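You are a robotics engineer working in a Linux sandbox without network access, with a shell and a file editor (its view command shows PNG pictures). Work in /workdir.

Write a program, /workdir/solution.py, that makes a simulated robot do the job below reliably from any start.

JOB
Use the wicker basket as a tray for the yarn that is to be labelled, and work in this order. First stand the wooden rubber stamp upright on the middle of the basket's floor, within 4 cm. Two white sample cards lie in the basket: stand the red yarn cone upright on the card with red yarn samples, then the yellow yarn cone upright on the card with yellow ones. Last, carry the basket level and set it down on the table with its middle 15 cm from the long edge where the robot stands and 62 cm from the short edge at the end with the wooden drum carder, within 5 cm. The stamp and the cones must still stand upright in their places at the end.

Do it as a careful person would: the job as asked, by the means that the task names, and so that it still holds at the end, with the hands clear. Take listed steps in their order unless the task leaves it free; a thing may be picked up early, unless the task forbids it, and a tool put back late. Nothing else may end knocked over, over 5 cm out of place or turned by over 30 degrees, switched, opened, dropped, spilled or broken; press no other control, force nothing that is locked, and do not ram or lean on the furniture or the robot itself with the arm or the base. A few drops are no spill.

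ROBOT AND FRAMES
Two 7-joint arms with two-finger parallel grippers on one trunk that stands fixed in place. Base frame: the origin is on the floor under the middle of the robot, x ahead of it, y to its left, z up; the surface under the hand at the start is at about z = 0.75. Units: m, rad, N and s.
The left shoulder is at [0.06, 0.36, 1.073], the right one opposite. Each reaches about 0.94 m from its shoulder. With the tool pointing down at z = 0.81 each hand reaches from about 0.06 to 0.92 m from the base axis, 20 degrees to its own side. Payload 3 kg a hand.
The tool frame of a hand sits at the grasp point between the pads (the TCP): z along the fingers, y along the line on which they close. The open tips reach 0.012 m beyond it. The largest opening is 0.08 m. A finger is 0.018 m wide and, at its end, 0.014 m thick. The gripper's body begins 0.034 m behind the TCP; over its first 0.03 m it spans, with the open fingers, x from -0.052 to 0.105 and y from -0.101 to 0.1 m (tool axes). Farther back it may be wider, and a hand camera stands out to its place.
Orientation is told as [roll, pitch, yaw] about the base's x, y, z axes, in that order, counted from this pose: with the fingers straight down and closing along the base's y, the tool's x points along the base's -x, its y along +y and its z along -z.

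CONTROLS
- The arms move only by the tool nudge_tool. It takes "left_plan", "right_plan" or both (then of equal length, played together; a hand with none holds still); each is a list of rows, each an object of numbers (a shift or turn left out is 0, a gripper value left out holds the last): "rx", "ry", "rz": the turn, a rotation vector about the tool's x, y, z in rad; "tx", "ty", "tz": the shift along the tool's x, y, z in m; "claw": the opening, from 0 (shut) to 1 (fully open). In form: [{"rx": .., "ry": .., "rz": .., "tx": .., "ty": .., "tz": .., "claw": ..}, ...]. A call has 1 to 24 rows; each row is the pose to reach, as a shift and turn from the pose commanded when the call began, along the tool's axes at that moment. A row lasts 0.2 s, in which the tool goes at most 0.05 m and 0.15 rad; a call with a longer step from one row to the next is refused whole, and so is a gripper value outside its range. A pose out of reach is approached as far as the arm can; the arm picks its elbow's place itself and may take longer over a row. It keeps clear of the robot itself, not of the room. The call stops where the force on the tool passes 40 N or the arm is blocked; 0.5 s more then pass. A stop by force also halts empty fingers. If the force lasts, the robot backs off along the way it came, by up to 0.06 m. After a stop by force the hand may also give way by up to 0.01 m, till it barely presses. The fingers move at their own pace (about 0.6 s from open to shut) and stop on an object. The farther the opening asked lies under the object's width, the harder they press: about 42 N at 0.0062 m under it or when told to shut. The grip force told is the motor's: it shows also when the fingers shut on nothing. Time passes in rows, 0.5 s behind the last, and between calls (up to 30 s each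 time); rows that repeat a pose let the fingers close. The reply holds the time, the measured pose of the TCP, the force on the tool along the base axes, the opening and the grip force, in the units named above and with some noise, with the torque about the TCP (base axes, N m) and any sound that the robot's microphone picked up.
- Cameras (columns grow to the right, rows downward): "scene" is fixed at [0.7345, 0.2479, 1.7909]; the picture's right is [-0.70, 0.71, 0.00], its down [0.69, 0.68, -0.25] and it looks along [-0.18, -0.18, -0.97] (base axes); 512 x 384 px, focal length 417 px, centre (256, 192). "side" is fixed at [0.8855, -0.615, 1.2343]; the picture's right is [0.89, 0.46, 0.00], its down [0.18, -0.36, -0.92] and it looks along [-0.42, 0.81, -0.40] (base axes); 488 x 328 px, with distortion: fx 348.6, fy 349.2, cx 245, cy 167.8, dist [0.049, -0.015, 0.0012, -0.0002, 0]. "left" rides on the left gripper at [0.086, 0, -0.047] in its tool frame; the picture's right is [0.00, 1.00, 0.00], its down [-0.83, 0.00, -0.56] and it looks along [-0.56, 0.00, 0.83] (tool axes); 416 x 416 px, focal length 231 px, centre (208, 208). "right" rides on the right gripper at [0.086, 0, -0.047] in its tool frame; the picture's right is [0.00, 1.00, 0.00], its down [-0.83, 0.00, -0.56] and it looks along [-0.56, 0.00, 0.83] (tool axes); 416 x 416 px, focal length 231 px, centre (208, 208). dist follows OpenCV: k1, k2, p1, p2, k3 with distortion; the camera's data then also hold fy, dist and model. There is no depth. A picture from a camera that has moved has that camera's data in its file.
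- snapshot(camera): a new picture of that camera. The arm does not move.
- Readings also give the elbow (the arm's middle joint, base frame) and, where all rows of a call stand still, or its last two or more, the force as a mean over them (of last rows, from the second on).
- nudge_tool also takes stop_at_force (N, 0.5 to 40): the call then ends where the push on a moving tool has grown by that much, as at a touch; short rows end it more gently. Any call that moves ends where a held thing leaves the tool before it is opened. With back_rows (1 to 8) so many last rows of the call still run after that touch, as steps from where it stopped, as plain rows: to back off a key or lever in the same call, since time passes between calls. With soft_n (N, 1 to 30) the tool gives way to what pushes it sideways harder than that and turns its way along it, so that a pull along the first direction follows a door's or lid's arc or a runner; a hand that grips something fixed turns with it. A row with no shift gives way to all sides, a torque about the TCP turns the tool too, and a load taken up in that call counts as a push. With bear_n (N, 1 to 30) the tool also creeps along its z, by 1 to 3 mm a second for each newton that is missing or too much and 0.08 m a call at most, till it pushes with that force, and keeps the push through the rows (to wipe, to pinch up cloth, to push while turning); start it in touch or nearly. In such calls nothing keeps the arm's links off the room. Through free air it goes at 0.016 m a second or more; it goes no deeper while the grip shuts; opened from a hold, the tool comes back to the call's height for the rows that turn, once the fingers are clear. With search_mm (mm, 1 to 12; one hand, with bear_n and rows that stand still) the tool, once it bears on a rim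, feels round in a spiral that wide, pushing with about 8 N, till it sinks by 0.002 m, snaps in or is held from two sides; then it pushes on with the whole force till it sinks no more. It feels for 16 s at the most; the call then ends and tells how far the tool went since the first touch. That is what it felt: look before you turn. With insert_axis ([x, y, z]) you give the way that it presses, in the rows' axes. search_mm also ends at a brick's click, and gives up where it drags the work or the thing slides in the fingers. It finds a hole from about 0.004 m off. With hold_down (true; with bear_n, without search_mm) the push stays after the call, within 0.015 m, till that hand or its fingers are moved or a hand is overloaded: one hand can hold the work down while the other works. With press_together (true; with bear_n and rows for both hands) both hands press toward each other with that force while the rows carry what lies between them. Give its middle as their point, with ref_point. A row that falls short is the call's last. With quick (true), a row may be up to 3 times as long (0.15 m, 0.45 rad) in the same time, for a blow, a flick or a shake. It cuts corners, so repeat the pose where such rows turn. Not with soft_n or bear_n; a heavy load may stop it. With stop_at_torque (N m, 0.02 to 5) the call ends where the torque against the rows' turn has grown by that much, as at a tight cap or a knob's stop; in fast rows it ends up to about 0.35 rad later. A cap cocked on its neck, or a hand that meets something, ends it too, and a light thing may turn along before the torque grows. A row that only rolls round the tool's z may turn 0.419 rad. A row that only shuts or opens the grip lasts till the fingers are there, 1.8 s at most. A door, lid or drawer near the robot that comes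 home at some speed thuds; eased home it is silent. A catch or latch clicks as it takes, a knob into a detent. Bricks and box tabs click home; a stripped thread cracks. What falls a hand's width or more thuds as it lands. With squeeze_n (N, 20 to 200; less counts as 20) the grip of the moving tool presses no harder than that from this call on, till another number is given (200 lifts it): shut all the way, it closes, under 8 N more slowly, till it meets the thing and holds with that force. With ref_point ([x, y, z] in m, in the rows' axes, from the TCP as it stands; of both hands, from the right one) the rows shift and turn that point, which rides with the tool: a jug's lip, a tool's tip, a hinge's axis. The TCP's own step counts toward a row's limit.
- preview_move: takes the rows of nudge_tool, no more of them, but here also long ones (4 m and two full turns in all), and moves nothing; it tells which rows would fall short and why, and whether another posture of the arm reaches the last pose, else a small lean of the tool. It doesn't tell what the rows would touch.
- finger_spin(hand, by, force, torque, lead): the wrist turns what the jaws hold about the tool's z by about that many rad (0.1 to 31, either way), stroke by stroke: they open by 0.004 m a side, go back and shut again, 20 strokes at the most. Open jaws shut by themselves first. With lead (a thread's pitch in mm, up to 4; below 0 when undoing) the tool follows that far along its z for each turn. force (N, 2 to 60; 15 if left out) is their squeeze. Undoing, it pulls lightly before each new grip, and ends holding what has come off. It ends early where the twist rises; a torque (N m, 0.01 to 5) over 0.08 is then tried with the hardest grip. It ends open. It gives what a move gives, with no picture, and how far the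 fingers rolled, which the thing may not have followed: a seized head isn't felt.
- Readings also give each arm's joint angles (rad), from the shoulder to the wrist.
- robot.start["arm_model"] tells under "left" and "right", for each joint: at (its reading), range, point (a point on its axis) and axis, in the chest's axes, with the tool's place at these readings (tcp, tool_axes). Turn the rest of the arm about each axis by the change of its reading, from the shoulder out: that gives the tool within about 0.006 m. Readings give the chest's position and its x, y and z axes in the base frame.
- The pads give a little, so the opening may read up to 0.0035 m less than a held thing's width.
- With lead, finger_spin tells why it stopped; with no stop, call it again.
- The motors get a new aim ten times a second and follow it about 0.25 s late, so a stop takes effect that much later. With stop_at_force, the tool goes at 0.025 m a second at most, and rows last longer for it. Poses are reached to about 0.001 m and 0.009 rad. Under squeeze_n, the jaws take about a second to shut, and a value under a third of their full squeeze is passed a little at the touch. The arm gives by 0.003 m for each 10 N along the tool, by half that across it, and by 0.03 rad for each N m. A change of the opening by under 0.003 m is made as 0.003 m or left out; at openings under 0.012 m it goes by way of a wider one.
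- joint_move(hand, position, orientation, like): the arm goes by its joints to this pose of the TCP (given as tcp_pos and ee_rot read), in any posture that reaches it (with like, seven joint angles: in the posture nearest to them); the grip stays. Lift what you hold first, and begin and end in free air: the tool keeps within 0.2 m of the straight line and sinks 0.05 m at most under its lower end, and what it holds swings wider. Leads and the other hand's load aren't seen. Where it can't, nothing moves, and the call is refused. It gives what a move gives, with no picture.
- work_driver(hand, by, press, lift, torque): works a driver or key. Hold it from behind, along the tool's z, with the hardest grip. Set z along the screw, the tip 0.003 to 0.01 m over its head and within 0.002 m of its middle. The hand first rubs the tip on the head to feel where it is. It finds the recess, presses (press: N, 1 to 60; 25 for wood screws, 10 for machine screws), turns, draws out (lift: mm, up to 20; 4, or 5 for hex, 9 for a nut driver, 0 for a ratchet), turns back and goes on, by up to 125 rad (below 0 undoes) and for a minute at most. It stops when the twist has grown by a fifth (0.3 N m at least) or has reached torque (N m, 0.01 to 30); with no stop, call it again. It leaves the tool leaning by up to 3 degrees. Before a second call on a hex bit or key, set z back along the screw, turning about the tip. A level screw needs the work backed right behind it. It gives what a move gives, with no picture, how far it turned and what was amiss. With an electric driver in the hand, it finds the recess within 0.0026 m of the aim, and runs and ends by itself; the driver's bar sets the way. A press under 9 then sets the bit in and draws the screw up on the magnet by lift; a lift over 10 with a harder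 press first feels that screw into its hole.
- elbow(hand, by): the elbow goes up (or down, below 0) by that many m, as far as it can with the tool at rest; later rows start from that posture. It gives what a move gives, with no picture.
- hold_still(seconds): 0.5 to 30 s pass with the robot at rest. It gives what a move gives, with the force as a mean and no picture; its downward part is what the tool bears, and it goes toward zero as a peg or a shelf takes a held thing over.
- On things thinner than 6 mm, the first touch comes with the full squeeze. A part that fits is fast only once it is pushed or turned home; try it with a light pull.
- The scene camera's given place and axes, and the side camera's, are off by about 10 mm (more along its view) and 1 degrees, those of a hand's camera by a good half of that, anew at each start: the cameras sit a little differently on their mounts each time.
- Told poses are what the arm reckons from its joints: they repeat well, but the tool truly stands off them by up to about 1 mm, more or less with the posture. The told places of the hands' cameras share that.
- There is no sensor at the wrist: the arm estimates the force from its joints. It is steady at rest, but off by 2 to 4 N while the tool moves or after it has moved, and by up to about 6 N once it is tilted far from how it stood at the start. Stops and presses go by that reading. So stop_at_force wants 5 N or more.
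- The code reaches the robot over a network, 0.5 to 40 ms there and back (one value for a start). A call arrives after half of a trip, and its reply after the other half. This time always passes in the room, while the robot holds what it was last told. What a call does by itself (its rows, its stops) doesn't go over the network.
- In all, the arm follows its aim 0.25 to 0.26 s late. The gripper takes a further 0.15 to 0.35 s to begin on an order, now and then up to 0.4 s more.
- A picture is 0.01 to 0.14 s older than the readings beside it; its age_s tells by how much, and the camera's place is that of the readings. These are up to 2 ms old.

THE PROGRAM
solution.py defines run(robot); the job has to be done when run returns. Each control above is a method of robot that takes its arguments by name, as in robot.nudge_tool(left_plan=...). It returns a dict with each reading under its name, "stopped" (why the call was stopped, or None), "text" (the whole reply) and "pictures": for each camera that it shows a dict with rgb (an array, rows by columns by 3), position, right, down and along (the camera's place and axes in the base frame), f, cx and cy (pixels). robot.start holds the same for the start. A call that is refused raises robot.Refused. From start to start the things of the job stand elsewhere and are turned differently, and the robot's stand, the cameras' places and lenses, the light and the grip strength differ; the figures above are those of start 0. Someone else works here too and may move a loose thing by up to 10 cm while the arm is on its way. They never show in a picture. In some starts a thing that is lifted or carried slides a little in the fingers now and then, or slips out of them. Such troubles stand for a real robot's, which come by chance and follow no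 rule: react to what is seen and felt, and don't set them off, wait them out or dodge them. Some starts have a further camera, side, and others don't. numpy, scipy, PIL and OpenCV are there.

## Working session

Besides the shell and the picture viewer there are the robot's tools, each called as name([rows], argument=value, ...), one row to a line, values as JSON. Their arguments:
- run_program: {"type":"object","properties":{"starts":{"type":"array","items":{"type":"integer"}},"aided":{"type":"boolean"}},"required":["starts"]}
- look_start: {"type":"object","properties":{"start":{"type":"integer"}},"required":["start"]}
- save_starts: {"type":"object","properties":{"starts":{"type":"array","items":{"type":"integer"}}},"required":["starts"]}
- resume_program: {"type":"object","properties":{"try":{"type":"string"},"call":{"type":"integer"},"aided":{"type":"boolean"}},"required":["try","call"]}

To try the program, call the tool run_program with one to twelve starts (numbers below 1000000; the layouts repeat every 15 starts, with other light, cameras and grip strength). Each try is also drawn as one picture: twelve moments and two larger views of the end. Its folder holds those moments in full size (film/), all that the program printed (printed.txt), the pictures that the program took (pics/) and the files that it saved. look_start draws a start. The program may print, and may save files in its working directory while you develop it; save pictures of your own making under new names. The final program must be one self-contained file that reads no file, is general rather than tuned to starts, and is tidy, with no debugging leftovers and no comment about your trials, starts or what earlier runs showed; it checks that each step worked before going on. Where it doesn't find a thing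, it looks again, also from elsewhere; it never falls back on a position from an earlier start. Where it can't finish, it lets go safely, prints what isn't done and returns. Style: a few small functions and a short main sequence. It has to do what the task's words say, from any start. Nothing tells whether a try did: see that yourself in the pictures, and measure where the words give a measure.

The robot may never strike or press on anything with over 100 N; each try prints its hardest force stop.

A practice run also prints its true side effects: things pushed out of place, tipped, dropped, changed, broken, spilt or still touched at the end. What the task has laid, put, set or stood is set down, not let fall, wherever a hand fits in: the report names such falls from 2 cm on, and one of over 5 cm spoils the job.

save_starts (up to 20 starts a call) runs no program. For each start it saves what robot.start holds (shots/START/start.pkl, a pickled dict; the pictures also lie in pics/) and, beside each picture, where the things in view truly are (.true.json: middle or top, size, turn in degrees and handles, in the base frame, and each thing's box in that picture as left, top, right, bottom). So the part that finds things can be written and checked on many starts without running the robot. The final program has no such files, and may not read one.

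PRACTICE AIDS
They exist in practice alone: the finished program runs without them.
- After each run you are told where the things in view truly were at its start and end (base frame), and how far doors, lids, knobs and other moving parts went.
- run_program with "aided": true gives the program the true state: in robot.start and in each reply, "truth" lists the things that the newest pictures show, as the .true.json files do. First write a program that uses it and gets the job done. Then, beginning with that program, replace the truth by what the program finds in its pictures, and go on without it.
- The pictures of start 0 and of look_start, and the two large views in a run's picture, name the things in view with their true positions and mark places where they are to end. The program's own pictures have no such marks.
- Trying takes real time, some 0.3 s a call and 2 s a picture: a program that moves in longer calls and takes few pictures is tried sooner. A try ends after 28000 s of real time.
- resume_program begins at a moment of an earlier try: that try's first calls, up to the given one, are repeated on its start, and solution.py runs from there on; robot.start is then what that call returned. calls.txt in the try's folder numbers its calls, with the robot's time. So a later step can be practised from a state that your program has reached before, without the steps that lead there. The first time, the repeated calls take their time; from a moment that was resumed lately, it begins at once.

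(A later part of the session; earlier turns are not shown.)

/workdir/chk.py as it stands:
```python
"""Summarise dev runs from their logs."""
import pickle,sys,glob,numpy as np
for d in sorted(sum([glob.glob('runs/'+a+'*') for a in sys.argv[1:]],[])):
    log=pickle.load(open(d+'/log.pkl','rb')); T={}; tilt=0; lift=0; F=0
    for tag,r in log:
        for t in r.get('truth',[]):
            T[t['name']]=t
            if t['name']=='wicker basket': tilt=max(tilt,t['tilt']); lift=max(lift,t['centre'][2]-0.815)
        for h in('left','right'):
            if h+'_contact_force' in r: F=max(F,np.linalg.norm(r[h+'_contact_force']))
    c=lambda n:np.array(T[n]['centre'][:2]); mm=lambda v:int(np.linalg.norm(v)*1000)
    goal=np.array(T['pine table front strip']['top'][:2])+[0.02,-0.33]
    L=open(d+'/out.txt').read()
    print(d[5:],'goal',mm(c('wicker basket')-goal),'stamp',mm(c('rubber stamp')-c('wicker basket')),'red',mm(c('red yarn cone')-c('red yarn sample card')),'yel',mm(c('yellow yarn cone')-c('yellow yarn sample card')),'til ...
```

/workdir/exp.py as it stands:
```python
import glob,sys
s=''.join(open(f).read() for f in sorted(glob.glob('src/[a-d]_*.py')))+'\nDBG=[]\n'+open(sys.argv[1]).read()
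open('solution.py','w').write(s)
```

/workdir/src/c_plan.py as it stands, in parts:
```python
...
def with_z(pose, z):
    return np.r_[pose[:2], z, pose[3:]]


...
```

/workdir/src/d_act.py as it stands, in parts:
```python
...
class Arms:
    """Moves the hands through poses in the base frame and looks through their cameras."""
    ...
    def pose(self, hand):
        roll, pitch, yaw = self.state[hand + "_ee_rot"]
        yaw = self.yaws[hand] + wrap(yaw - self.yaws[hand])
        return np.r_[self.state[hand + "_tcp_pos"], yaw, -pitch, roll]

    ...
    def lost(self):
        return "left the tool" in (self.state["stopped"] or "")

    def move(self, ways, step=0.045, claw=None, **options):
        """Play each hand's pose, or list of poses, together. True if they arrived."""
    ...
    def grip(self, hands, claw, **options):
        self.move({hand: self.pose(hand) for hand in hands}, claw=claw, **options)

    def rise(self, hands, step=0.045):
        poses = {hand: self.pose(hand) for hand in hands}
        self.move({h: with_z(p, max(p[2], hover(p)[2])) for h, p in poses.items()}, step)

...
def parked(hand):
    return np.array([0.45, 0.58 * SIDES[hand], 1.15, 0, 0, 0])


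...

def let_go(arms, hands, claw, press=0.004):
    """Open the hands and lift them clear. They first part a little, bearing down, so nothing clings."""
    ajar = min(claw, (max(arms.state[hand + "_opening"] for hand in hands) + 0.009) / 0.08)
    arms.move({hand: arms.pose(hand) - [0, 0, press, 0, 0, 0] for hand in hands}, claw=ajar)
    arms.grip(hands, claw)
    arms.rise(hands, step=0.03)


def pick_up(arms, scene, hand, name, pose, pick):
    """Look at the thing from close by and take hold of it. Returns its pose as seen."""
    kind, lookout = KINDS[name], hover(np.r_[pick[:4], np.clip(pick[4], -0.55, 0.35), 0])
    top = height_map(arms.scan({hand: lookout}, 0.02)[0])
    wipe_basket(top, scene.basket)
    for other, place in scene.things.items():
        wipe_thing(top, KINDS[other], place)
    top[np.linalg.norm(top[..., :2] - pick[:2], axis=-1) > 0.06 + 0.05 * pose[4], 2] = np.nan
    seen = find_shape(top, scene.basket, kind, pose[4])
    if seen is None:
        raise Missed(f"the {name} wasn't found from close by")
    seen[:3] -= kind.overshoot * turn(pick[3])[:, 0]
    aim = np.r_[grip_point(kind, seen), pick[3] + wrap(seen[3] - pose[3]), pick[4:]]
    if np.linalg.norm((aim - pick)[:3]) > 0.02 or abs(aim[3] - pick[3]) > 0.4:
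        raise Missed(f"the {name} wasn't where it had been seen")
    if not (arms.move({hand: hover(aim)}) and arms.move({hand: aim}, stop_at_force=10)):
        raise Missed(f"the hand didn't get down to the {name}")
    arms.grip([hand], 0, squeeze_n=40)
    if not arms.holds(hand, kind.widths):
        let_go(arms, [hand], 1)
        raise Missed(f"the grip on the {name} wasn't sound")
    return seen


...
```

```bash
cd /workdir && python3 chk.py 041_ | cut -c1-120; python3 err2.py stamp 041_; cat tr.py; python3 tr.py 041_start244 stamp | head -40; grep -E "^   #(6[6-9]|7[0-5]) " runs/041_start244/out.txt | cut -c1-170
```

```text
041_start236 goal 5 stamp 1 red 2 yel 3 tilts [0, 0, 0] btilt 0 lift 0.042 F 18 slips 0 nopick 0 Done: the loaded basket
041_start237 goal 13 stamp 5 red 6 yel 4 tilts [0, 0, 0] btilt 2 lift 0.038 F 22 slips 0 nopick 0 Done: the loaded baske
041_start238 goal 7 stamp 2 red 3 yel 6 tilts [0, 0, 0] btilt 2 lift 0.036 F 24 slips 0 nopick 0 Done: the loaded basket
041_start239 goal 7 stamp 3 red 4 yel 0 tilts [0, 0, 0] btilt 0 lift 0.040 F 21 slips 0 nopick 0 Done: the loaded basket
041_start240 goal 8 stamp 3 red 1 yel 3 tilts [0, 0, 0] btilt 2 lift 0.042 F 21 slips 3 nopick 0 Done: the loaded basket
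041_start241 goal 2 stamp 7 red 7 yel 7 tilts [0, 0, 0] btilt 0 lift 0.041 F 23 slips 0 nopick 0 Done: the loaded basket
041_start242 goal 5 stamp 1 red 3 yel 1 tilts [0, 0, 0] btilt 1 lift 0.041 F 19 slips 4 nopick 0 Done: the loaded basket
041_start243 goal 7 stamp 2 red 2 yel 2 tilts [0, 0, 0] btilt 0 lift 0.042 F 21 slips 0 nopick 0 Done: the loaded basket
041_start244 goal 7 stamp 23 red 4 yel 5 tilts [0, 0, 0] btilt 0 lift 0.042 F 18 slips 0 nopick 0 Done: the loaded baske
041_start245 goal 8 stamp 5 red 3 yel 4 tilts [0, 0, 0] btilt 0 lift 0.041 F 17 slips 0 nopick 0 Done: the loaded basket
041_start246 goal 6 stamp 4 red 3 yel 3 tilts [0, 0, 0] btilt 0 lift 0.041 F 20 slips 0 nopick 0 Done: the loaded basket
041_start247 goal 3 stamp 3 red 3 yel 4 tilts [0, 0, 0] btilt 0 lift 0.042 F 21 slips 0 nopick 0 Done: the loaded basket
041_start236 r(-1 +1|+0 o16|-0 o16) l(-1 -0|-1 o15|-1 o15)
041_start237 r(-2 +3|-2 o14|-2 o14) l(-1 -2|-3 o15|-3 o14)
041_start238 r(+1 -1|+1 o15|+0 o14) l(-2 -3|-1 o15|-0 o14)
041_start239 r(+6 +2|+6 o14|+6 o14) l(+1 +3|+1 o14|+1 o14)
041_start240 r(+2 +0|+2 o15|+1 o14) l(+3 +1|+3 o15|+3 o14)
041_start241 r(+3 -1|+3 o16|+2 o16) l(+5 +3|+6 o14|+6 o14)
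041_start242 r(+4 +3|+4 o15|+4 o15) l(-0 +0|+0 o15|+1 o15)
041_start243 r(+1 -3|+2 o14|+3 o14) l(-3 -0|-3 o16|-2 o15)
041_start244 r(+5 +3|+7 o15|+6 o15) l(+6 +0|+6 o16|+6 o16)
041_start245 r(+0 -1|+0 o15|+1 o15)
041_start246 l(+3 -1|+3 o16|+3 o14)
041_start247 r(+1 +1|+2 o16|+1 o14) l(-0 -2|+0 o15|+0 o14)
[1.5 0.3 1.6 1.6] [2.6 1.9 2.7 2.7] [6.1 3.4 6.5 6.5]
import pickle,sys
log=pickle.load(open(f'runs/{sys.argv[1]}/log.pkl','rb')); last={}
for i,(tag,r) in enumerate(log):
    for t in r.get('truth',[]):
        if 'centre' in t and any(w in t['name'] for w in sys.argv[2:]):
            v=(t['centre'],t['yaw'],t['tilt'])
            if last.get(t['name'])!=v: print(i,tag,r.get('clock'),t['name'],v); last[t['name']]=v
0 start 0.0 rubber stamp ([0.769, -0.217, 0.789], -97.0, 0)
34 move 42.0 rubber stamp ([0.766, -0.217, 0.789], -97.0, 0)
35 move 46.1 rubber stamp ([0.652, 0.02, 0.824], -97.0, 0)
36 move 49.5 rubber stamp ([0.652, 0.02, 0.789], -97.0, 0)
37 move 50.7 rubber stamp ([0.653, 0.02, 0.789], -97.0, 0)
70 move 94.0 rubber stamp ([0.697, 0.284, 0.831], -127.0, 0)
71 move 97.5 rubber stamp ([0.696, 0.284, 0.797], -127.0, 0)
72 move 98.8 rubber stamp ([0.695, 0.286, 0.797], -127.0, 0)
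73 move 101.7 rubber stamp ([0.683, 0.302, 0.797], -127.0, 0)
74 move 103.4 rubber stamp ([0.681, 0.303, 0.797], -125.0, 0)
179 move 239.2 rubber stamp ([0.682, 0.306, 0.797], -125.0, 0)
180 move 240.1 rubber stamp ([0.681, 0.306, 0.834], -125.0, 0)
181 move 241.0 rubber stamp ([0.695, 0.264, 0.838], -124.0, 0)
182 move 242.1 rubber stamp ([0.708, 0.22, 0.839], -123.0, 0)
183 move 243.0 rubber stamp ([0.722, 0.178, 0.837], -122.0, 0)
184 move 243.9 rubber stamp ([0.722, 0.13, 0.837], -122.0, 0)
185 move 244.8 rubber stamp ([0.722, 0.083, 0.836], -122.0, 0)
186 move 245.7 rubber stamp ([0.722, 0.034, 0.836], -122.0, 0)
187 move 246.6 rubber stamp ([0.722, -0.014, 0.837], -122.0, 0)
188 move 247.6 rubber stamp ([0.722, -0.062, 0.837], -122.0, 0)
189 move 248.5 rubber stamp ([0.722, -0.109, 0.837], -122.0, 0)
190 move 250.2 rubber stamp ([0.722, -0.157, 0.837], -122.0, 0)
191 move 251.1 rubber stamp ([0.722, -0.204, 0.837], -122.0, 0)
192 move 253.8 rubber stamp ([0.722, -0.205, 0.797], -122.0, 0)
194 move 255.9 rubber stamp ([0.723, -0.205, 0.797], -122.0, 0)
   #67 80.4 rows 1  [('l', [0.656, 0.0262, 0.9717], [0.0, 0.6, -0.4], 0.0799)]  
   #68 88.0 rows 4 {'stop_at_force': 10} [('l', [0.6554, 0.0256, 0.795], [0.6, -0.4, -0.4], 0.0799)]  
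   #69 89.9 rows 1 {'squeeze_n': 40} [('l', [0.6552, 0.0255, 0.7945], [0.1, 0.1, -0.5], 0.0164)]  
   #70 94.0 rows 13  [('l', [0.7015, 0.2874, 0.837], [-0.3, -0.3, -1.3], 0.0162)]  
   #71 97.5 rows 16 {'stop_at_force': 6} [('l', [0.7007, 0.288, 0.8009], [0.0, 0.1, 1.3], 0.0148)] stopped in row 15 (left hand): the force on the tool changed by as much
   #72 98.8 rows 1  [('l', [0.7026, 0.287, 0.8008], [-1.4, -0.5, 18.3], 0.0234)]  
   #73 101.7 rows 1  [('l', [0.7023, 0.2872, 0.801], [-0.5, 0.5, 2.4], 0.0637)]  
   #74 103.4 rows 6  [('l', [0.6998, 0.2895, 0.9619], [0.0, -0.5, -0.5], 0.0637)]  
   #75 104.2 rows 1  [('l', [0.6999, 0.2894, 0.9711], [0.5, 0.1, -0.4], 0.0637), ('r', [0.4502, -0.5804, 1.1497], [-0.5, -0.3, -0.8], 0.0796)]  
```

```bash
cd /workdir && for r in 240 242; do grep -E "left the tool|plan_move|carry_way" runs/041_start$r/out.txt | cut -c1-190; echo; done; python3 tr.py 041_start241 stamp | head -40
```

```text
>> plan_move [] ('right', array([ 0.736, -0.183,  0.794,  0.869,  0.   ,  0.   ]), array([0.602, 0.025, 0.794, 0.869, 0.   , 0.   ]))  cpu 1.8
>> carry_way ['right'] (9, np.float64(0.9026000000000001))  cpu 0.2
>> plan_move [] ('left', array([0.602, 0.026, 0.794, 0.863, 0.   , 0.   ]), array([0.688, 0.3  , 0.802, 0.688, 0.   , 0.   ]))  cpu 0.1
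>> carry_way ['left'] (10, np.float64(0.9574466535582753))  cpu 0.2
>> plan_move [] ('left', array([ 0.763, -0.07 ,  0.872, -0.878,  0.349,  0.   ]), array([ 0.689,  0.205,  0.88 , -0.878,  0.349,  0.   ]))  cpu 0.9
>> carry_way ['left'] (10, np.float64(1.0346676805269133))  cpu 0.2
   #105 133.9 rows 16  [('l', [0.7508, -0.0284, 0.9306], [-0.7, 2.0, -0.2], 0.0)] stopped in row 4 (left hand): the held thing left the tool; the commanded pose is now the measured one 
>> plan_move [] ('left', array([ 0.764, -0.069,  0.872, -0.878,  0.349,  0.   ]), array([ 0.69 ,  0.207,  0.88 , -0.878,  0.349,  0.   ]))  cpu 1.3
>> carry_way ['left'] (10, np.float64(1.034923380487163))  cpu 0.2
   #139 175.4 rows 16  [('l', [0.7443, -0.0056, 0.9306], [-0.2, 2.7, -0.3], 0.0)] stopped in row 5 (left hand): the held thing left the tool; the commanded pose is now the measured one 
>> plan_move [] ('left', array([ 0.765, -0.069,  0.872, -0.881,  0.349,  0.   ]), array([ 0.689,  0.206,  0.88 , -0.881,  0.349,  0.   ]))  cpu 1.3
>> carry_way ['left'] (10, np.float64(1.03456949003866))  cpu 0.2
>> plan_move [] ('left', array([ 0.606, -0.097,  0.872, -0.881,  0.   ,  0.   ]), array([ 0.691,  0.395,  0.88 , -0.881,  0.   ,  0.   ]))  cpu 1.3
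>> carry_way ['left'] (17, np.float64(1.0356790679766446))  cpu 0.2
   #208 263.0 rows 20  [('l', [0.6611, -0.0433, 0.9306], [-2.0, 1.3, -0.8], 0.0)] stopped in row 5 (left hand): the held thing left the tool; the commanded pose is now the measured one 
>> plan_move [] ('left', array([ 0.609, -0.097,  0.872, -0.88 ,  0.   ,  0.   ]), array([ 0.69 ,  0.395,  0.88 , -0.88 ,  0.   ,  0.   ]))  cpu 0.7
>> carry_way ['left'] (17, np.float64(1.0356825072560307))  cpu 0.4

>> plan_move [] ('right', array([ 0.707, -0.357,  0.794,  0.093,  0.   ,  0.   ]), array([ 0.642, -0.05 ,  0.794,  0.093,  0.   ,  0.   ]))  cpu 1.1
>> carry_way ['right'] (10, np.float64(0.9021533928957925))  cpu 0.2
>> plan_move [] ('left', array([ 0.645, -0.048,  0.794, -0.608,  0.   ,  0.   ]), array([ 0.718,  0.305,  0.802, -0.608,  0.   ,  0.   ]))  cpu 0.1
>> carry_way ['left'] (12, np.float64(0.9567566892507552))  cpu 0.2
>> plan_move [] ('left', array([ 0.741, -0.11 ,  0.872, -0.778,  0.349,  0.   ]), array([ 0.731,  0.212,  0.88 , -0.778,  0.349,  0.   ]))  cpu 1.3
>> carry_way ['left'] (11, np.float64(1.036116809198781))  cpu 0.2
   #105 143.7 rows 17  [('l', [0.7345, 0.0537, 1.034], [0.2, -1.9, 0.3], 0.0)] stopped in row 10 (left hand): the held thing left the tool; the commanded pose is now the measured one thud
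>> plan_move [] ('left', array([ 0.748,  0.034,  0.872, -0.778,  0.   ,  0.   ]), array([ 0.731,  0.212,  0.88 , -0.778,  0.   ,  0.   ]))  cpu 0.6
>> carry_way ['left'] (7, np.float64(1.0355852086599122))  cpu 0.2
   #139 181.7 rows 13  [('l', [0.7418, 0.0545, 1.0036], [-1.6, -1.8, 0.3], 0.0)] stopped in row 5 (left hand): the held thing left the tool; the commanded pose is now the measured one 
>> plan_move [] ('left', array([ 0.754,  0.035,  0.872, -0.783,  0.   ,  0.   ]), array([ 0.729,  0.212,  0.88 , -0.783,  0.   ,  0.   ]))  cpu 1.3
>> carry_way ['left'] (7, np.float64(1.035464838315886))  cpu 0.2
>> plan_move [] ('left', array([ 0.592, -0.228,  0.872, -0.424,  0.175,  0.   ]), array([0.71 , 0.399, 0.88 , 0.972, 0.175, 0.   ]))  cpu 1.4
>> carry_way ['left'] (20, np.float64(1.0354243433184362))  cpu 0.6
   #208 269.7 rows 20  [('l', [0.6574, -0.0154, 0.9288], [0.2, -0.9, 1.1], 0.0)] stopped in row 9 (left hand): the held thing left the tool; the commanded pose is now the measured one 
>> plan_move [] ('left', array([ 0.647, -0.111,  0.872, -0.779,  0.   ,  0.   ]), array([ 0.711,  0.4  ,  0.88 , -0.779,  0.   ,  0.   ]))  cpu 0.7
>> carry_way ['left'] (16, np.float64(1.0350625659369328))  cpu 0.4
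   #242 310.5 rows 20  [('l', [0.6787, 0.058, 1.0203], [0.6, -3.2, 0.6], 0.0)] stopped in row 9 (left hand): the held thing left the tool; the commanded pose is now the measured one 
>> plan_move [] ('left', array([ 0.678,  0.047,  0.872, -0.778,  0.   ,  0.   ]), array([ 0.711,  0.4  ,  0.88 , -0.778,  0.   ,  0.   ]))  cpu 0.7
>> carry_way ['left'] (12, np.float64(1.0350335388282643))  cpu 0.2

0 start 0.0 rubber stamp ([0.642, -0.22, 0.789], -152.0, 0)
35 move 45.2 rubber stamp ([0.557, -0.227, 0.824], -112.0, 1)
36 move 48.6 rubber stamp ([0.557, -0.227, 0.789], -112.0, 0)
37 move 49.8 rubber stamp ([0.558, -0.226, 0.789], -112.0, 0)
69 move 89.5 rubber stamp ([0.56, -0.223, 0.789], -114.0, 0)
70 move 94.4 rubber stamp ([0.639, 0.255, 0.897], -114.0, 0)
71 move 95.5 rubber stamp ([0.641, 0.307, 0.832], -114.0, 0)
72 move 98.8 rubber stamp ([0.642, 0.307, 0.797], -114.0, 0)
73 move 100.0 rubber stamp ([0.643, 0.307, 0.797], -114.0, 1)
74 move 102.3 rubber stamp ([0.642, 0.307, 0.797], -114.0, 0)
180 move 227.2 rubber stamp ([0.642, 0.308, 0.797], -114.0, 0)
181 move 228.2 rubber stamp ([0.642, 0.308, 0.837], -114.0, 0)
182 move 229.2 rubber stamp ([0.642, 0.269, 0.837], -114.0, 0)
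183 move 230.1 rubber stamp ([0.642, 0.229, 0.838], -114.0, 0)
184 move 231.0 rubber stamp ([0.643, 0.189, 0.837], -114.0, 0)
185 move 231.9 rubber stamp ([0.643, 0.144, 0.837], -114.0, 0)
186 move 233.1 rubber stamp ([0.643, 0.098, 0.837], -114.0, 0)
187 move 234.8 rubber stamp ([0.643, 0.054, 0.837], -114.0, 0)
188 move 235.7 rubber stamp ([0.643, 0.009, 0.837], -114.0, 0)
189 move 236.6 rubber stamp ([0.643, -0.036, 0.837], -114.0, 0)
190 move 238.3 rubber stamp ([0.643, -0.081, 0.837], -114.0, 0)
191 move 239.2 rubber stamp ([0.643, -0.126, 0.837], -114.0, 0)
192 move 240.1 rubber stamp ([0.643, -0.171, 0.837], -114.0, 0)
193 move 242.8 rubber stamp ([0.643, -0.172, 0.797], -114.0, 0)
194 move 243.8 rubber stamp ([0.643, -0.171, 0.797], -114.0, 0)
```

```bash
cd /workdir && cat > e9.py <<'E'
def run(robot):
    a=Arms(robot); h='right'; res={}; rng=np.random.default_rng(int(robot.start['left_tcp_pos'][0]*1e4))
    def st():
        t=[t for t in a.state['truth'] if 'stamp' in t['name']][0]; return np.array(t['centre']),t['tilt']
    a.move({'left':parked('left')}); a.move({h:np.r_[0.62,-0.35,0.97,0,0,0]},claw=1)
    X=[t for t in robot.start['truth'] if 'strip' in t['name']][0]['top'][0]; M=np.array([X+0.02,-0.44]); log=open('log.txt','w',buffering=1)
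    modes=[(40,'A'),(40,'B'),(24,'A'),(24,'B')]
    for n in range(100):
        c,t=st(); sq,rel=mode=modes[n%4]; ex=rng.choice([-1,1,1])*rng.uniform(4.5,7.5) if n else 0; y=rng.uniform(-0.3,0.3) if n else 0.0
        if t>10: print('tipped at',n); break
        p=np.r_[c[:2]+ex/1000*np.array([np.cos(y),np.sin(y)]),0.7945,y,0,0]
        if n==0: a.move({h:[with_z(p,0.97),with_z(p,0.85)]})
        a.move({h:[with_z(a.pose(h),0.85),with_z(p,0.85),with_z(p,0.81),p]},claw=1); zz=a.pose(h)[2]; a.grip([h],0,squeeze_n=sq); o1=a.state[h+'_opening']; s1=(a.pose(h)[:3]-st()[0])[0]*1000
        P=lambda dx,dy=0,zz=0.83:np.r_[M+[dx,dy],zz,y,0,0]
        a.move({h:[with_z(p,0.83),P(0.02,0.03),P(0),P(0,0,0.803)]})
        if a.lost():
            res.setdefault(mode,[]).append(f'LOST({s1:.0f},{o1*1000:.0f})'); print(n,mode,'LOST',ex,o1,a.pose(h),st(),file=log); a.move({h:with_z(a.pose(h),0.86)},claw=1); c,t=st(); a.move({h:np.r_[c[:2],0.86,0,0,0]}); continue
        sl=(a.pose(h)[:3]-st()[0])[0]*1000
        a.move({h:P(0,0,0.783)},step=0.003,stop_at_force=6); c=st()[0]; o=a.state[h+'_opening']; f0=a.state[h+'_contact_force'][2]; z0=a.pose(h)[2]; t0=a.state['clock']
        low=a.pose(h)-[0,0,0.01,0,0,0]
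        a.move({h:low},claw=(o+0.009)/0.08); f=a.state[h+'_contact_force'][2]; d1=np.linalg.norm(st()[0]-c)*1000
        if rel=='A': a.grip([h],0.8)
        else: a.move({h:[low]*4},claw=0.8)
        d=np.linalg.norm(st()[0]-c)*1000; f2=a.state[h+'_contact_force'][2]
        print(n,mode,'ex %.1f zz %.4f o %.1f %.1f slide %.1f %.1f z %.4f f %.0f %.0f %.0f d %.0f %.0f t %.1f open %.0f'%(ex,zz,o1*1000,o*1000,s1,sl,z0,f0,f,f2,d1,d,a.state['clock']-t0,a.state[h+'_opening']*1000),st()[1],a.state['stopped'],file=log)
        res.setdefault(mode,[]).append(f'{d:.0f}'+('' if o<0.016 else 'u')+(f'@{sl:.0f}' if d>6 else ''))
        for k in range(4):
            if d<10: break
            a.move({h:a.pose(h)+[0,0,0.003,0,0,0]}); a.grip([h],0.3); c=st()[0]; a.move({h:[with_z(a.pose(h),0.783)]*5},claw=0.8); d=np.linalg.norm(st()[0]-c)*1000; print('   retry',d,a.state[h+'_contact_force'],file=log)
    for k,v in res.items(): print(k,*v)
E
python3 exp.py e9.py
```

```text
(no output)
```

run_program(starts=[244,212,241], aided=true)

```text
start 244: the program ran to its end; ended at 897 s after 603 calls; force stops 53, the hardest at 40 N; side effects: stamp is still touched; picture: runs/042_start244/film.png
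truly, at the start (base frame, m): rubber stamp middle [0.769, -0.217, 0.789], turned -97.0 degrees; wicker basket middle [0.696, 0.285, 0.815], turned 87.0 degrees; red yarn cone middle [0.809, -0.061, 0.825], turned 110.0 degrees; red yarn sample card middle [0.702, 0.38, 0.759], turned -3.0 degrees; yellow yarn cone middle [0.677, -0.089, 0.825], turned 20.0 degrees; yellow yarn sample card middle [0.69, 0.19, 0.759], turned -3.0 degrees; pine table front strip top [0.72, 0.1, 0.75], turned -90.0 degrees
truly, at the end (base frame, m): rubber stamp middle [0.735, -0.44, 0.789], turned -111.0 degrees; wicker basket middle [0.696, 0.285, 0.815], turned 87.0 degrees; red yarn cone middle [0.809, -0.061, 0.825], turned 110.0 degrees; red yarn sample card middle [0.702, 0.38, 0.759], turned -3.0 degrees; yellow yarn cone middle [0.677, -0.089, 0.825], turned 20.0 degrees; yellow yarn sample card middle [0.69, 0.19, 0.759], turned -3.0 degrees; pine table front strip top [0.72, 0.1, 0.75], turned -90.0 degrees; roll of raw wool middle [0.895, -0.5, 0.76], turned -98.0 degrees; wide shed stick middle [0.895, -0.285, 0.754], turned -90.0 degrees; roll of raw wool middle [0.952, -0.508, 0.76], turned -92.0 degrees; waxing sponge middle [0.99, -0.37, 0.764]; roll of raw wool middle [1.009, -0.5, 0.76], turned -86.0 degrees; roll of raw wool middle [1.066, -0.508, 0.76], turned -80.0 degrees; sanding block middle [0.99, -0.22, 0.765], turned -86.0 degrees; open tin of beeswax middle [1.11, -0.4, 0.76], turned -90.0 degrees; thread spool middle [1.135, -0.49, 0.771], turned -90.0 degrees
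(40, 'A') 1 4 2 1 1 1 0 1 2 1 0 1 1 1 1 1 2 2 0 1 1 1 1 0 2
(40, 'B') 2 2 1 2 2 2 1 1 1 2 2 2 1 2 2 2 2 2 1 2 2 2 2 1 2
(24, 'A') 2 0 1 1 1 1 1 0 1 2 0 1 1 1 0 0 1 1 1 2 1 2 2 0 1
(24, 'B') 2 1 2 2 1 2 1 2 1 3 1 1 1 2 2 1 1 2 2 2 2 2 1 2 2

start 212: the program ran to its end; ended at 882 s after 603 calls; force stops 53, the hardest at 40 N; side effects: stamp is still touched; picture: runs/042_start212/film.png
truly, at the start (base frame, m): rubber stamp middle [0.699, -0.354, 0.789], turned -105.0 degrees; wicker basket middle [0.718, 0.304, 0.815], turned -85.0 degrees; red yarn cone middle [0.739, -0.111, 0.825], turned 49.0 degrees; red yarn sample card middle [0.726, 0.209, 0.759], turned -175.0 degrees; yellow yarn cone middle [0.589, -0.231, 0.825], turned -63.0 degrees; yellow yarn sample card middle [0.71, 0.398, 0.759], turned -175.0 degrees; pine table front strip top [0.67, 0.05, 0.75], turned -90.0 degrees
truly, at the end (base frame, m): rubber stamp middle [0.698, -0.44, 0.789], turned -120.0 degrees; wicker basket middle [0.718, 0.304, 0.815], turned -85.0 degrees; red yarn cone middle [0.739, -0.111, 0.825], turned 49.0 degrees; red yarn sample card middle [0.726, 0.209, 0.759], turned -175.0 degrees; yellow yarn cone middle [0.589, -0.231, 0.825], turned -63.0 degrees; yellow yarn sample card middle [0.71, 0.398, 0.759], turned -175.0 degrees; pine table front strip top [0.67, 0.05, 0.75], turned -90.0 degrees; wide shed stick middle [0.845, -0.335, 0.754], turned -90.0 degrees; roll of raw wool middle [0.845, -0.55, 0.76], turned -98.0 degrees; roll of raw wool middle [0.902, -0.558, 0.76], turned -92.0 degrees; waxing sponge middle [0.94, -0.42, 0.764]; roll of raw wool middle [0.959, -0.55, 0.76], turned -86.0 degrees; sanding block middle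 [0.94, -0.27, 0.765], turned -86.0 degrees; roll of raw wool middle [1.016, -0.558, 0.76], turned -80.0 degrees; open tin of beeswax middle [1.06, -0.45, 0.76], turned -90.0 degrees; thread spool middle [1.085, -0.54, 0.771], turned -90.0 degrees
(40, 'A') 1 1 1 1 0 0 1 1 1 1 1 1 2 1 1 1 1 0 0 1 0 0 0 2 0
(40, 'B') 2 1 2 2 2 2 2 2 2 2 2 2 1 1 3 2 2 2 1 2 2 2 1 2 2
(24, 'A') 1 0 1 0 1 1 1 1 1 0 1 1 1 1 1 0 1 1 1 1 1 1 2 1 1
(24, 'B') 2 1 1 1 2 2 2 2 2 1 2 1 1 1 2 1 2 2 2 2 2 2 1 2 2

start 241: the program ran to its end; ended at 964 s after 603 calls; force stops 53, the hardest at 43 N; side effects: stamp is still touched; picture: runs/042_start241/film.png
truly, at the start (base frame, m): rubber stamp middle [0.642, -0.22, 0.789], turned -152.0 degrees; wicker basket middle [0.64, 0.3, 0.815], turned -90.0 degrees; red yarn cone middle [0.726, -0.009, 0.825], turned -116.0 degrees; red yarn sample card middle [0.64, 0.205, 0.759], turned 180.0 degrees; yellow yarn cone middle [0.549, -0.102, 0.825], turned 70.0 degrees; yellow yarn sample card middle [0.64, 0.395, 0.759], turned 180.0 degrees; pine table front strip top [0.62, 0.15, 0.75], turned -90.0 degrees; wide shed stick middle [0.795, -0.235, 0.754], turned -90.0 degrees; sanding block middle [0.89, -0.17, 0.765], turned -86.0 degrees; waxing sponge middle [0.89, -0.32, 0.764]
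truly, at the end (base frame, m): rubber stamp middle [0.649, -0.438, 0.789], turned -151.0 degrees; wicker basket middle [0.64, 0.3, 0.815], turned -90.0 degrees; red yarn cone middle [0.726, -0.009, 0.825], turned -116.0 degrees; red yarn sample card middle [0.64, 0.205, 0.759], turned 180.0 degrees; yellow yarn cone middle [0.549, -0.102, 0.825], turned 70.0 degrees; yellow yarn sample card middle [0.64, 0.395, 0.759], turned 180.0 degrees; pine table front strip top [0.62, 0.15, 0.75], turned -90.0 degrees; roll of raw wool middle [0.795, -0.45, 0.76], turned -98.0 degrees; roll of raw wool middle [0.852, -0.458, 0.76], turned -92.0 degrees; wide shed stick middle [0.795, -0.235, 0.754], turned -90.0 degrees; roll of raw wool middle [0.909, -0.45, 0.76], turned -86.0 degrees; waxing sponge middle [0.89, -0.32, 0.764]; roll of raw wool middle [0.966, -0.458, 0.76], turned -80.0 degrees; sanding block middle [0.89, -0.17, 0.765], turned -86.0 degrees; licker-in roller middle [0.936, -0.678, 0.829], turned to 0.0 degrees (shut 0.0, open 360.0); open tin of beeswax middle [1.01, -0.35, 0.76], turned -90.0 degrees
truly, parts that move: licker-in roller turns from 0 (shut) to 360 (open) degrees: 0 at the start, 0 to 0 on the way, 0 at the end
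(40, 'A') 1 1 1 4 0 1 1 1 1 1 1 1 1 1 2 1 1 1 2 1 0 1 2 1 1
(40, 'B') 0 2 2 2 2 1 2 1 2 1 2 2 2 2 1 2 2 1 2 2 2 2 1 1 1
(24, 'A') 1 0 1 3 1 0 1 1 1 1 0 1 1 1 1 1 1 1 1 2 1 1 1 1 0
(24, 'B') 1 1 1 1 2 2 1 1 1 2 1 2 2 2 1 2 1 1 2 1 6 1 1 1 2
```

```bash
cd /workdir && head -12 runs/042_start244/log.txt | cut -c1-220; python3 - <<'E'
import pickle
log=pickle.load(open('runs/041_start244/log.pkl','rb'))
for i in (71,72,73,74): print(i,log[i][1]['text'][:900],'\n')
E
```

```text
0 (40, 'A') ex 0.0 zz 0.7953 o 15.5 14.8 slide 0.0 -0.3 z 0.7940 f 0 14 3 d 1 1 t 3.0 open 64 0 None
1 (40, 'B') ex 6.5 zz 0.7937 o 14.8 14.6 slide 5.8 5.8 z 0.7942 f 0 16 31 d 1 2 t 2.5 open 64 2 None
2 (24, 'A') ex 5.1 zz 0.7942 o 14.6 14.6 slide 3.3 3.3 z 0.7942 f -1 14 1 d 1 2 t 3.1 open 64 0 None
3 (24, 'B') ex -6.2 zz 0.7937 o 14.8 14.6 slide -6.8 -7.2 z 0.7943 f -3 15 31 d 1 2 t 2.5 open 64 1 None
4 (40, 'A') ex 7.1 zz 0.7941 o 14.8 14.6 slide 5.3 6.0 z 0.7942 f -2 14 -0 d 4 4 t 3.3 open 64 0 None
5 (40, 'B') ex -5.6 zz 0.7936 o 14.8 14.8 slide -5.5 -6.0 z 0.7942 f -0 17 30 d 2 2 t 2.5 open 64 1 None
6 (24, 'A') ex 5.2 zz 0.7941 o 14.8 14.6 slide 2.6 2.6 z 0.7940 f 0 16 -1 d 1 0 t 3.4 open 64 0 None
7 (24, 'B') ex -5.2 zz 0.7940 o 14.8 14.6 slide -5.6 -6.5 z 0.7943 f 1 17 31 d 1 1 t 2.6 open 64 1 None
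8 (40, 'A') ex 5.2 zz 0.7939 o 14.9 14.8 slide 1.2 0.9 z 0.7944 f 0 15 1 d 2 2 t 3.1 open 64 0 None
9 (40, 'B') ex -6.5 zz 0.7937 o 14.8 14.8 slide -7.0 -6.5 z 0.7943 f -0 16 29 d 1 1 t 2.5 open 64 1 None
10 (24, 'A') ex 5.3 zz 0.7942 o 14.8 14.6 slide 2.0 2.3 z 0.7942 f -0 15 -3 d 1 1 t 3.3 open 64 0 None
11 (24, 'B') ex 6.9 zz 0.7940 o 14.8 14.6 slide 5.2 5.0 z 0.7942 f 0 17 32 d 1 2 t 2.5 open 64 2 None
71 clock: 97.5
left_tcp_pos: [0.7007, 0.288, 0.8009]
left_ee_rot: [0.002, 0.005, 0.635]
left_contact_force: [0.0, 0.1, 1.3]
left_moment: [0.22, 0.13, -0.01]
left_opening: 0.0148
left_grasp_force: 24.0
left_joint angles: [0.052, 0.679, 0.063, 1.824, -0.061, 0.646, 0.785]
left_elbow: [0.322, 0.3409, 1.267]
right_tcp_pos: [0.4501, -0.5804, 1.1497]
right_ee_rot: [0.0, 0.007, 0.003]
right_contact_force: [-1.2, 0.1, -1.7]
right_moment: [0.0, 0.02, -0.1]
right_opening: 0.0796
right_grasp_force: 0.1
right_joint angles: [-0.028, -0.382, -0.424, 2.229, -0.164, 1.274, -0.379]
right_elbow: [0.011, -0.3929, 1.3939]
left joints allow a turn about the tool's z of: [4.887, -1.92]
chest position: [-0.0, -0.0, 1.073]
chest axes: [[1.0, 0.0, 0.0], [0.0, 1.0, 0.0], [0.0, 0.0, 1.0]]
stopped in row 15 (left hand): the force on the tool changed by as much as was asked; the commanded pose now lies on the row's lin 

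72 clock: 98.8
left_tcp_pos: [0.7026, 0.287, 0.8008]
left_ee_rot: [-0.007, -0.007, 0.636]
left_contact_force: [-1.4, -0.5, 18.3]
left_moment: [0.05, 0.16, -0.15]
left_opening: 0.0234
left_grasp_force: 0.1
left_joint angles: [0.054, 0.681, 0.061, 1.826, -0.063, 0.627, 0.787]
left_elbow: [0.322, 0.3409, 1.267]
right_tcp_pos: [0.4496, -0.5806, 1.1499]
right_ee_rot: [0.0, 0.007, 0.003]
right_contact_force: [-0.9, 0.1, -1.8]
right_moment: [-0.05, 0.0, -0.13]
right_opening: 0.0796
right_grasp_force: 0.1
right_joint angles: [-0.028, -0.382, -0.424, 2.229, -0.164, 1.274, -0.379]
right_elbow: [0.011, -0.3929, 1.3939]
left joints allow a turn about the tool's z of: [4.887, -1.92]
chest position: [-0.0004, -0.0002, 1.073]
chest axes: [[1.0, 0.0, 0.0004], [0.0, 1.0, 0.0002], [-0.0004, -0.0002, 1.0]] 

73 clock: 101.7
left_tcp_pos: [0.7023, 0.2872, 0.801]
left_ee_rot: [0.002, 0.0, 0.635]
left_contact_force: [-0.5, 0.5, 2.4]
left_mean force: [-0.24, 0.52, 1.4]
left_moment: [0.08, -0.06, -0.32]
left_opening: 0.0637
left_grasp_force: 0.1
left_joint angles: [0.058, 0.682, 0.058, 1.82, -0.063, 0.642, 0.789]
left_elbow: [0.3219, 0.34, 1.2661]
right_tcp_pos: [0.45, -0.5804, 1.1498]
right_ee_rot: [0.0, 0.007, 0.003]
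right_contact_force: [-0.2, 0.2, -0.9]
right_mean force: [-0.01, 0.1, -0.9]
right_moment: [-0.05, 0.11, -0.19]
right_opening: 0.0796
right_grasp_force: 0.1
right_joint angles: [-0.028, -0.382, -0.424, 2.229, -0.164, 1.274, -0.379]
right_elbow: [0.011, -0.3929, 1.3939]
left joints allow a turn about the tool's z of: [4.887, -1.92]
chest position: [-0.0001, -0.0, 1.073]
chest axes: [[1.0, 0.0, 0.0001], [0.0, 1.0, 0.0], [-0.0001, 0.0, 1.0]] 

74 clock: 103.4
left_tcp_pos: [0.6998, 0.2895, 0.9619]
left_ee_rot: [0.0, 0.0, 0.635]
left_contact_force: [0.0, -0.5, -0.5]
left_moment: [0.15, 0.05, -0.07]
left_opening: 0.0637
left_grasp_force: 0.1
left_joint angles: [0.049, 0.398, 0.068, 1.815, -0.033, 0.93, 0.766]
left_elbow: [0.2581, 0.3452, 1.3322]
right_tcp_pos: [0.4503, -0.5804, 1.1498]
right_ee_rot: [0.0, 0.007, 0.003]
right_contact_force: [-0.5, -0.5, -1.0]
right_moment: [0.06, 0.05, -0.16]
right_opening: 0.0796
right_grasp_force: 0.1
right_joint angles: [-0.028, -0.382, -0.424, 2.229, -0.164, 1.274, -0.379]
right_elbow: [0.011, -0.3929, 1.3939]
left joints allow a turn about the tool's z of: [4.887, -1.396]
chest position: [0.0002, 0.0001, 1.073]
chest axes: [[1.0, 0.0, -0.0002], [0.0, 1.0, -0.0001], [0.0002, 0.0001, 1.0]] 
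```

```bash
cd /workdir && sed -n 69,75p runs/041_start244/calls.txt | cut -c1-200; cat > e10.py <<'E'
def run(robot):
    a=Arms(robot); h='left'
    def st(tag):
        t=[t for t in a.state['truth'] if 'stamp' in t['name']][0]; print(tag,t['centre'],t['tilt'],a.pose(h)[:3].round(4),a.state[h+'_contact_force'],a.state[h+'_opening'],a.state['stopped'])
    st('start')
    low=a.pose(h)-[0,0,0.01,0,0,0]
    a.move({h:[low]*6},claw=0.8); st('open')
    a.rise([h],step=0.03); st('up')
E
python3 exp.py e10.py
```

```text
69 89.9 s nudge_tool
70 94.0 s nudge_tool
71 97.5 s nudge_tool
72 98.8 s nudge_tool
73 101.7 s nudge_tool
74 103.4 s nudge_tool
75 104.2 s nudge_tool
```

resume_program(try="041_start244", call=71, aided=true)

```text
start 244: the program ran to its end; ended at 102 s after 2 calls; force stops 0; side effects: none; picture: runs/043_start244/film.png
truly, at the start (base frame, m): rubber stamp middle [0.769, -0.217, 0.789], turned -97.0 degrees; wicker basket middle [0.696, 0.285, 0.815], turned 87.0 degrees; red yarn cone middle [0.809, -0.061, 0.825], turned 110.0 degrees; red yarn sample card middle [0.702, 0.38, 0.759], turned -3.0 degrees; yellow yarn cone middle [0.677, -0.089, 0.825], turned 20.0 degrees; yellow yarn sample card middle [0.69, 0.19, 0.759], turned -3.0 degrees; pine table front strip top [0.72, 0.1, 0.75], turned -90.0 degrees
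truly, at the end (base frame, m): rubber stamp middle [0.694, 0.288, 0.797], turned -128.0 degrees; wicker basket middle [0.696, 0.285, 0.815], turned 87.0 degrees; red yarn cone middle [0.809, -0.061, 0.825], turned 110.0 degrees; red yarn sample card middle [0.702, 0.38, 0.759], turned -3.0 degrees; yellow yarn cone middle [0.677, -0.089, 0.825], turned 20.0 degrees; yellow yarn sample card middle [0.69, 0.19, 0.759], turned -3.0 degrees; pine table front strip top [0.72, 0.1, 0.75], turned -90.0 degrees; warp beam middle [0.983, 0.162, 0.764], turned to -0.0 degrees (shut 0.0, open -14.0); warp beam wing nut middle [1.026, 0.33, 0.764], turned to 0.0 degrees (shut 0.0, open 180.0); grooved heddle bar middle [1.083, 0.137, 0.781], turned 166.0 degrees
truly, parts that move: warp beam turns from 0 (shut) to -14 (open) degrees: -0 at the start, -0 to -0 on the way, -0 at the end; warp beam wing nut turns from 0 (shut) to 180 (open) degrees: 0 at the start, 0 to 0 on the way, 0 at the end
start [0.696, 0.284, 0.797] 0 [0.7007 0.2881 0.801 ] [0.0, 0.1, 1.3] 0.0148 stopped in row 15 (left hand): the force on the tool changed by as much as was asked; the commanded pose now lies on the row's line, as far along as the tool got
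open [0.694, 0.288, 0.797] 0 [0.7028 0.2868 0.8008] [-0.5, -0.5, 17.9] 0.0641 None
up [0.694, 0.288, 0.797] 0 [0.7017 0.2889 0.9624] [1.1, -0.5, 1.0] 0.0641 None
```

```bash
cd /workdir && python3 - <<'E'
p='src/d_act.py'; s=open(p).read()
a=s.index('def let_go'); b=s.index('def pick_up')
s=s[:a]+'''def let_go(arms, hands, claw, press=0.004):
    """Open the hands, bearing down a little so that nothing clings to a finger, and lift them clear."""
    ajar = min(claw, (max(arms.state[hand + "_opening"] for hand in hands) + 0.009) / 0.08)
    for opening, down in ((ajar, press), (claw, 0.001)):
        arms.move({hand: [arms.pose(hand) - [0, 0, down, 0, 0, 0]] * 4 for hand in hands}, claw=opening)
    arms.rise(hands, step=0.03)


'''+s[b:]
open(p,'w').write(s)
E
cat > e10.py <<'E'
def run(robot):
    a=Arms(robot); h='left'
    def st(tag):
        t=[t for t in a.state['truth'] if 'stamp' in t['name']][0]; print(tag,t['centre'],t['tilt'],a.pose(h)[:3].round(4),a.state[h+'_contact_force'],a.state[h+'_opening'],a.state['stopped'])
    m=a.move
    def mv(*x,**k):
        r=m(*x,**k); st(r); return r
    a.move=mv
    let_go(a,[h],0.8,0.01)
E
python3 exp.py e10.py
```

```text
(no output)
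```

resume_program(try="041_start244", call=71, aided=true)

```text
start 244: the program ran to its end; ended at 103 s after 3 calls; force stops 0; side effects: none; picture: runs/044_start244/film.png
truly, at the start (base frame, m): rubber stamp middle [0.769, -0.217, 0.789], turned -97.0 degrees; wicker basket middle [0.696, 0.285, 0.815], turned 87.0 degrees; red yarn cone middle [0.809, -0.061, 0.825], turned 110.0 degrees; red yarn sample card middle [0.702, 0.38, 0.759], turned -3.0 degrees; yellow yarn cone middle [0.677, -0.089, 0.825], turned 20.0 degrees; yellow yarn sample card middle [0.69, 0.19, 0.759], turned -3.0 degrees; pine table front strip top [0.72, 0.1, 0.75], turned -90.0 degrees
truly, at the end (base frame, m): rubber stamp middle [0.696, 0.286, 0.797], turned -128.0 degrees; wicker basket middle [0.696, 0.285, 0.815], turned 87.0 degrees; red yarn cone middle [0.809, -0.061, 0.825], turned 110.0 degrees; red yarn sample card middle [0.702, 0.38, 0.759], turned -3.0 degrees; yellow yarn cone middle [0.677, -0.089, 0.825], turned 20.0 degrees; yellow yarn sample card middle [0.69, 0.19, 0.759], turned -3.0 degrees; pine table front strip top [0.72, 0.1, 0.75], turned -90.0 degrees; warp beam middle [0.983, 0.162, 0.764], turned to -0.0 degrees (shut 0.0, open -14.0); warp beam wing nut middle [1.026, 0.33, 0.764], turned to 0.0 degrees (shut 0.0, open 180.0); grooved heddle bar middle [1.083, 0.137, 0.781], turned 166.0 degrees
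truly, parts that move: warp beam turns from 0 (shut) to -14 (open) degrees: -0 at the start, -0 to -0 on the way, -0 at the end; warp beam wing nut turns from 0 (shut) to 180 (open) degrees: 0 at the start, 0 to 0 on the way, 0 at the end
True [0.695, 0.286, 0.797] 0 [0.7025 0.2869 0.8009] [-1.6, -0.4, 18.3] 0.0234 None
True [0.696, 0.286, 0.797] 0 [0.7034 0.2868 0.8006] [-2.7, -1.1, 20.1] 0.0634 None
True [0.696, 0.286, 0.797] 0 [0.702  0.2888 0.9614] [-0.3, -0.2, -1.2] 0.0634 None
```

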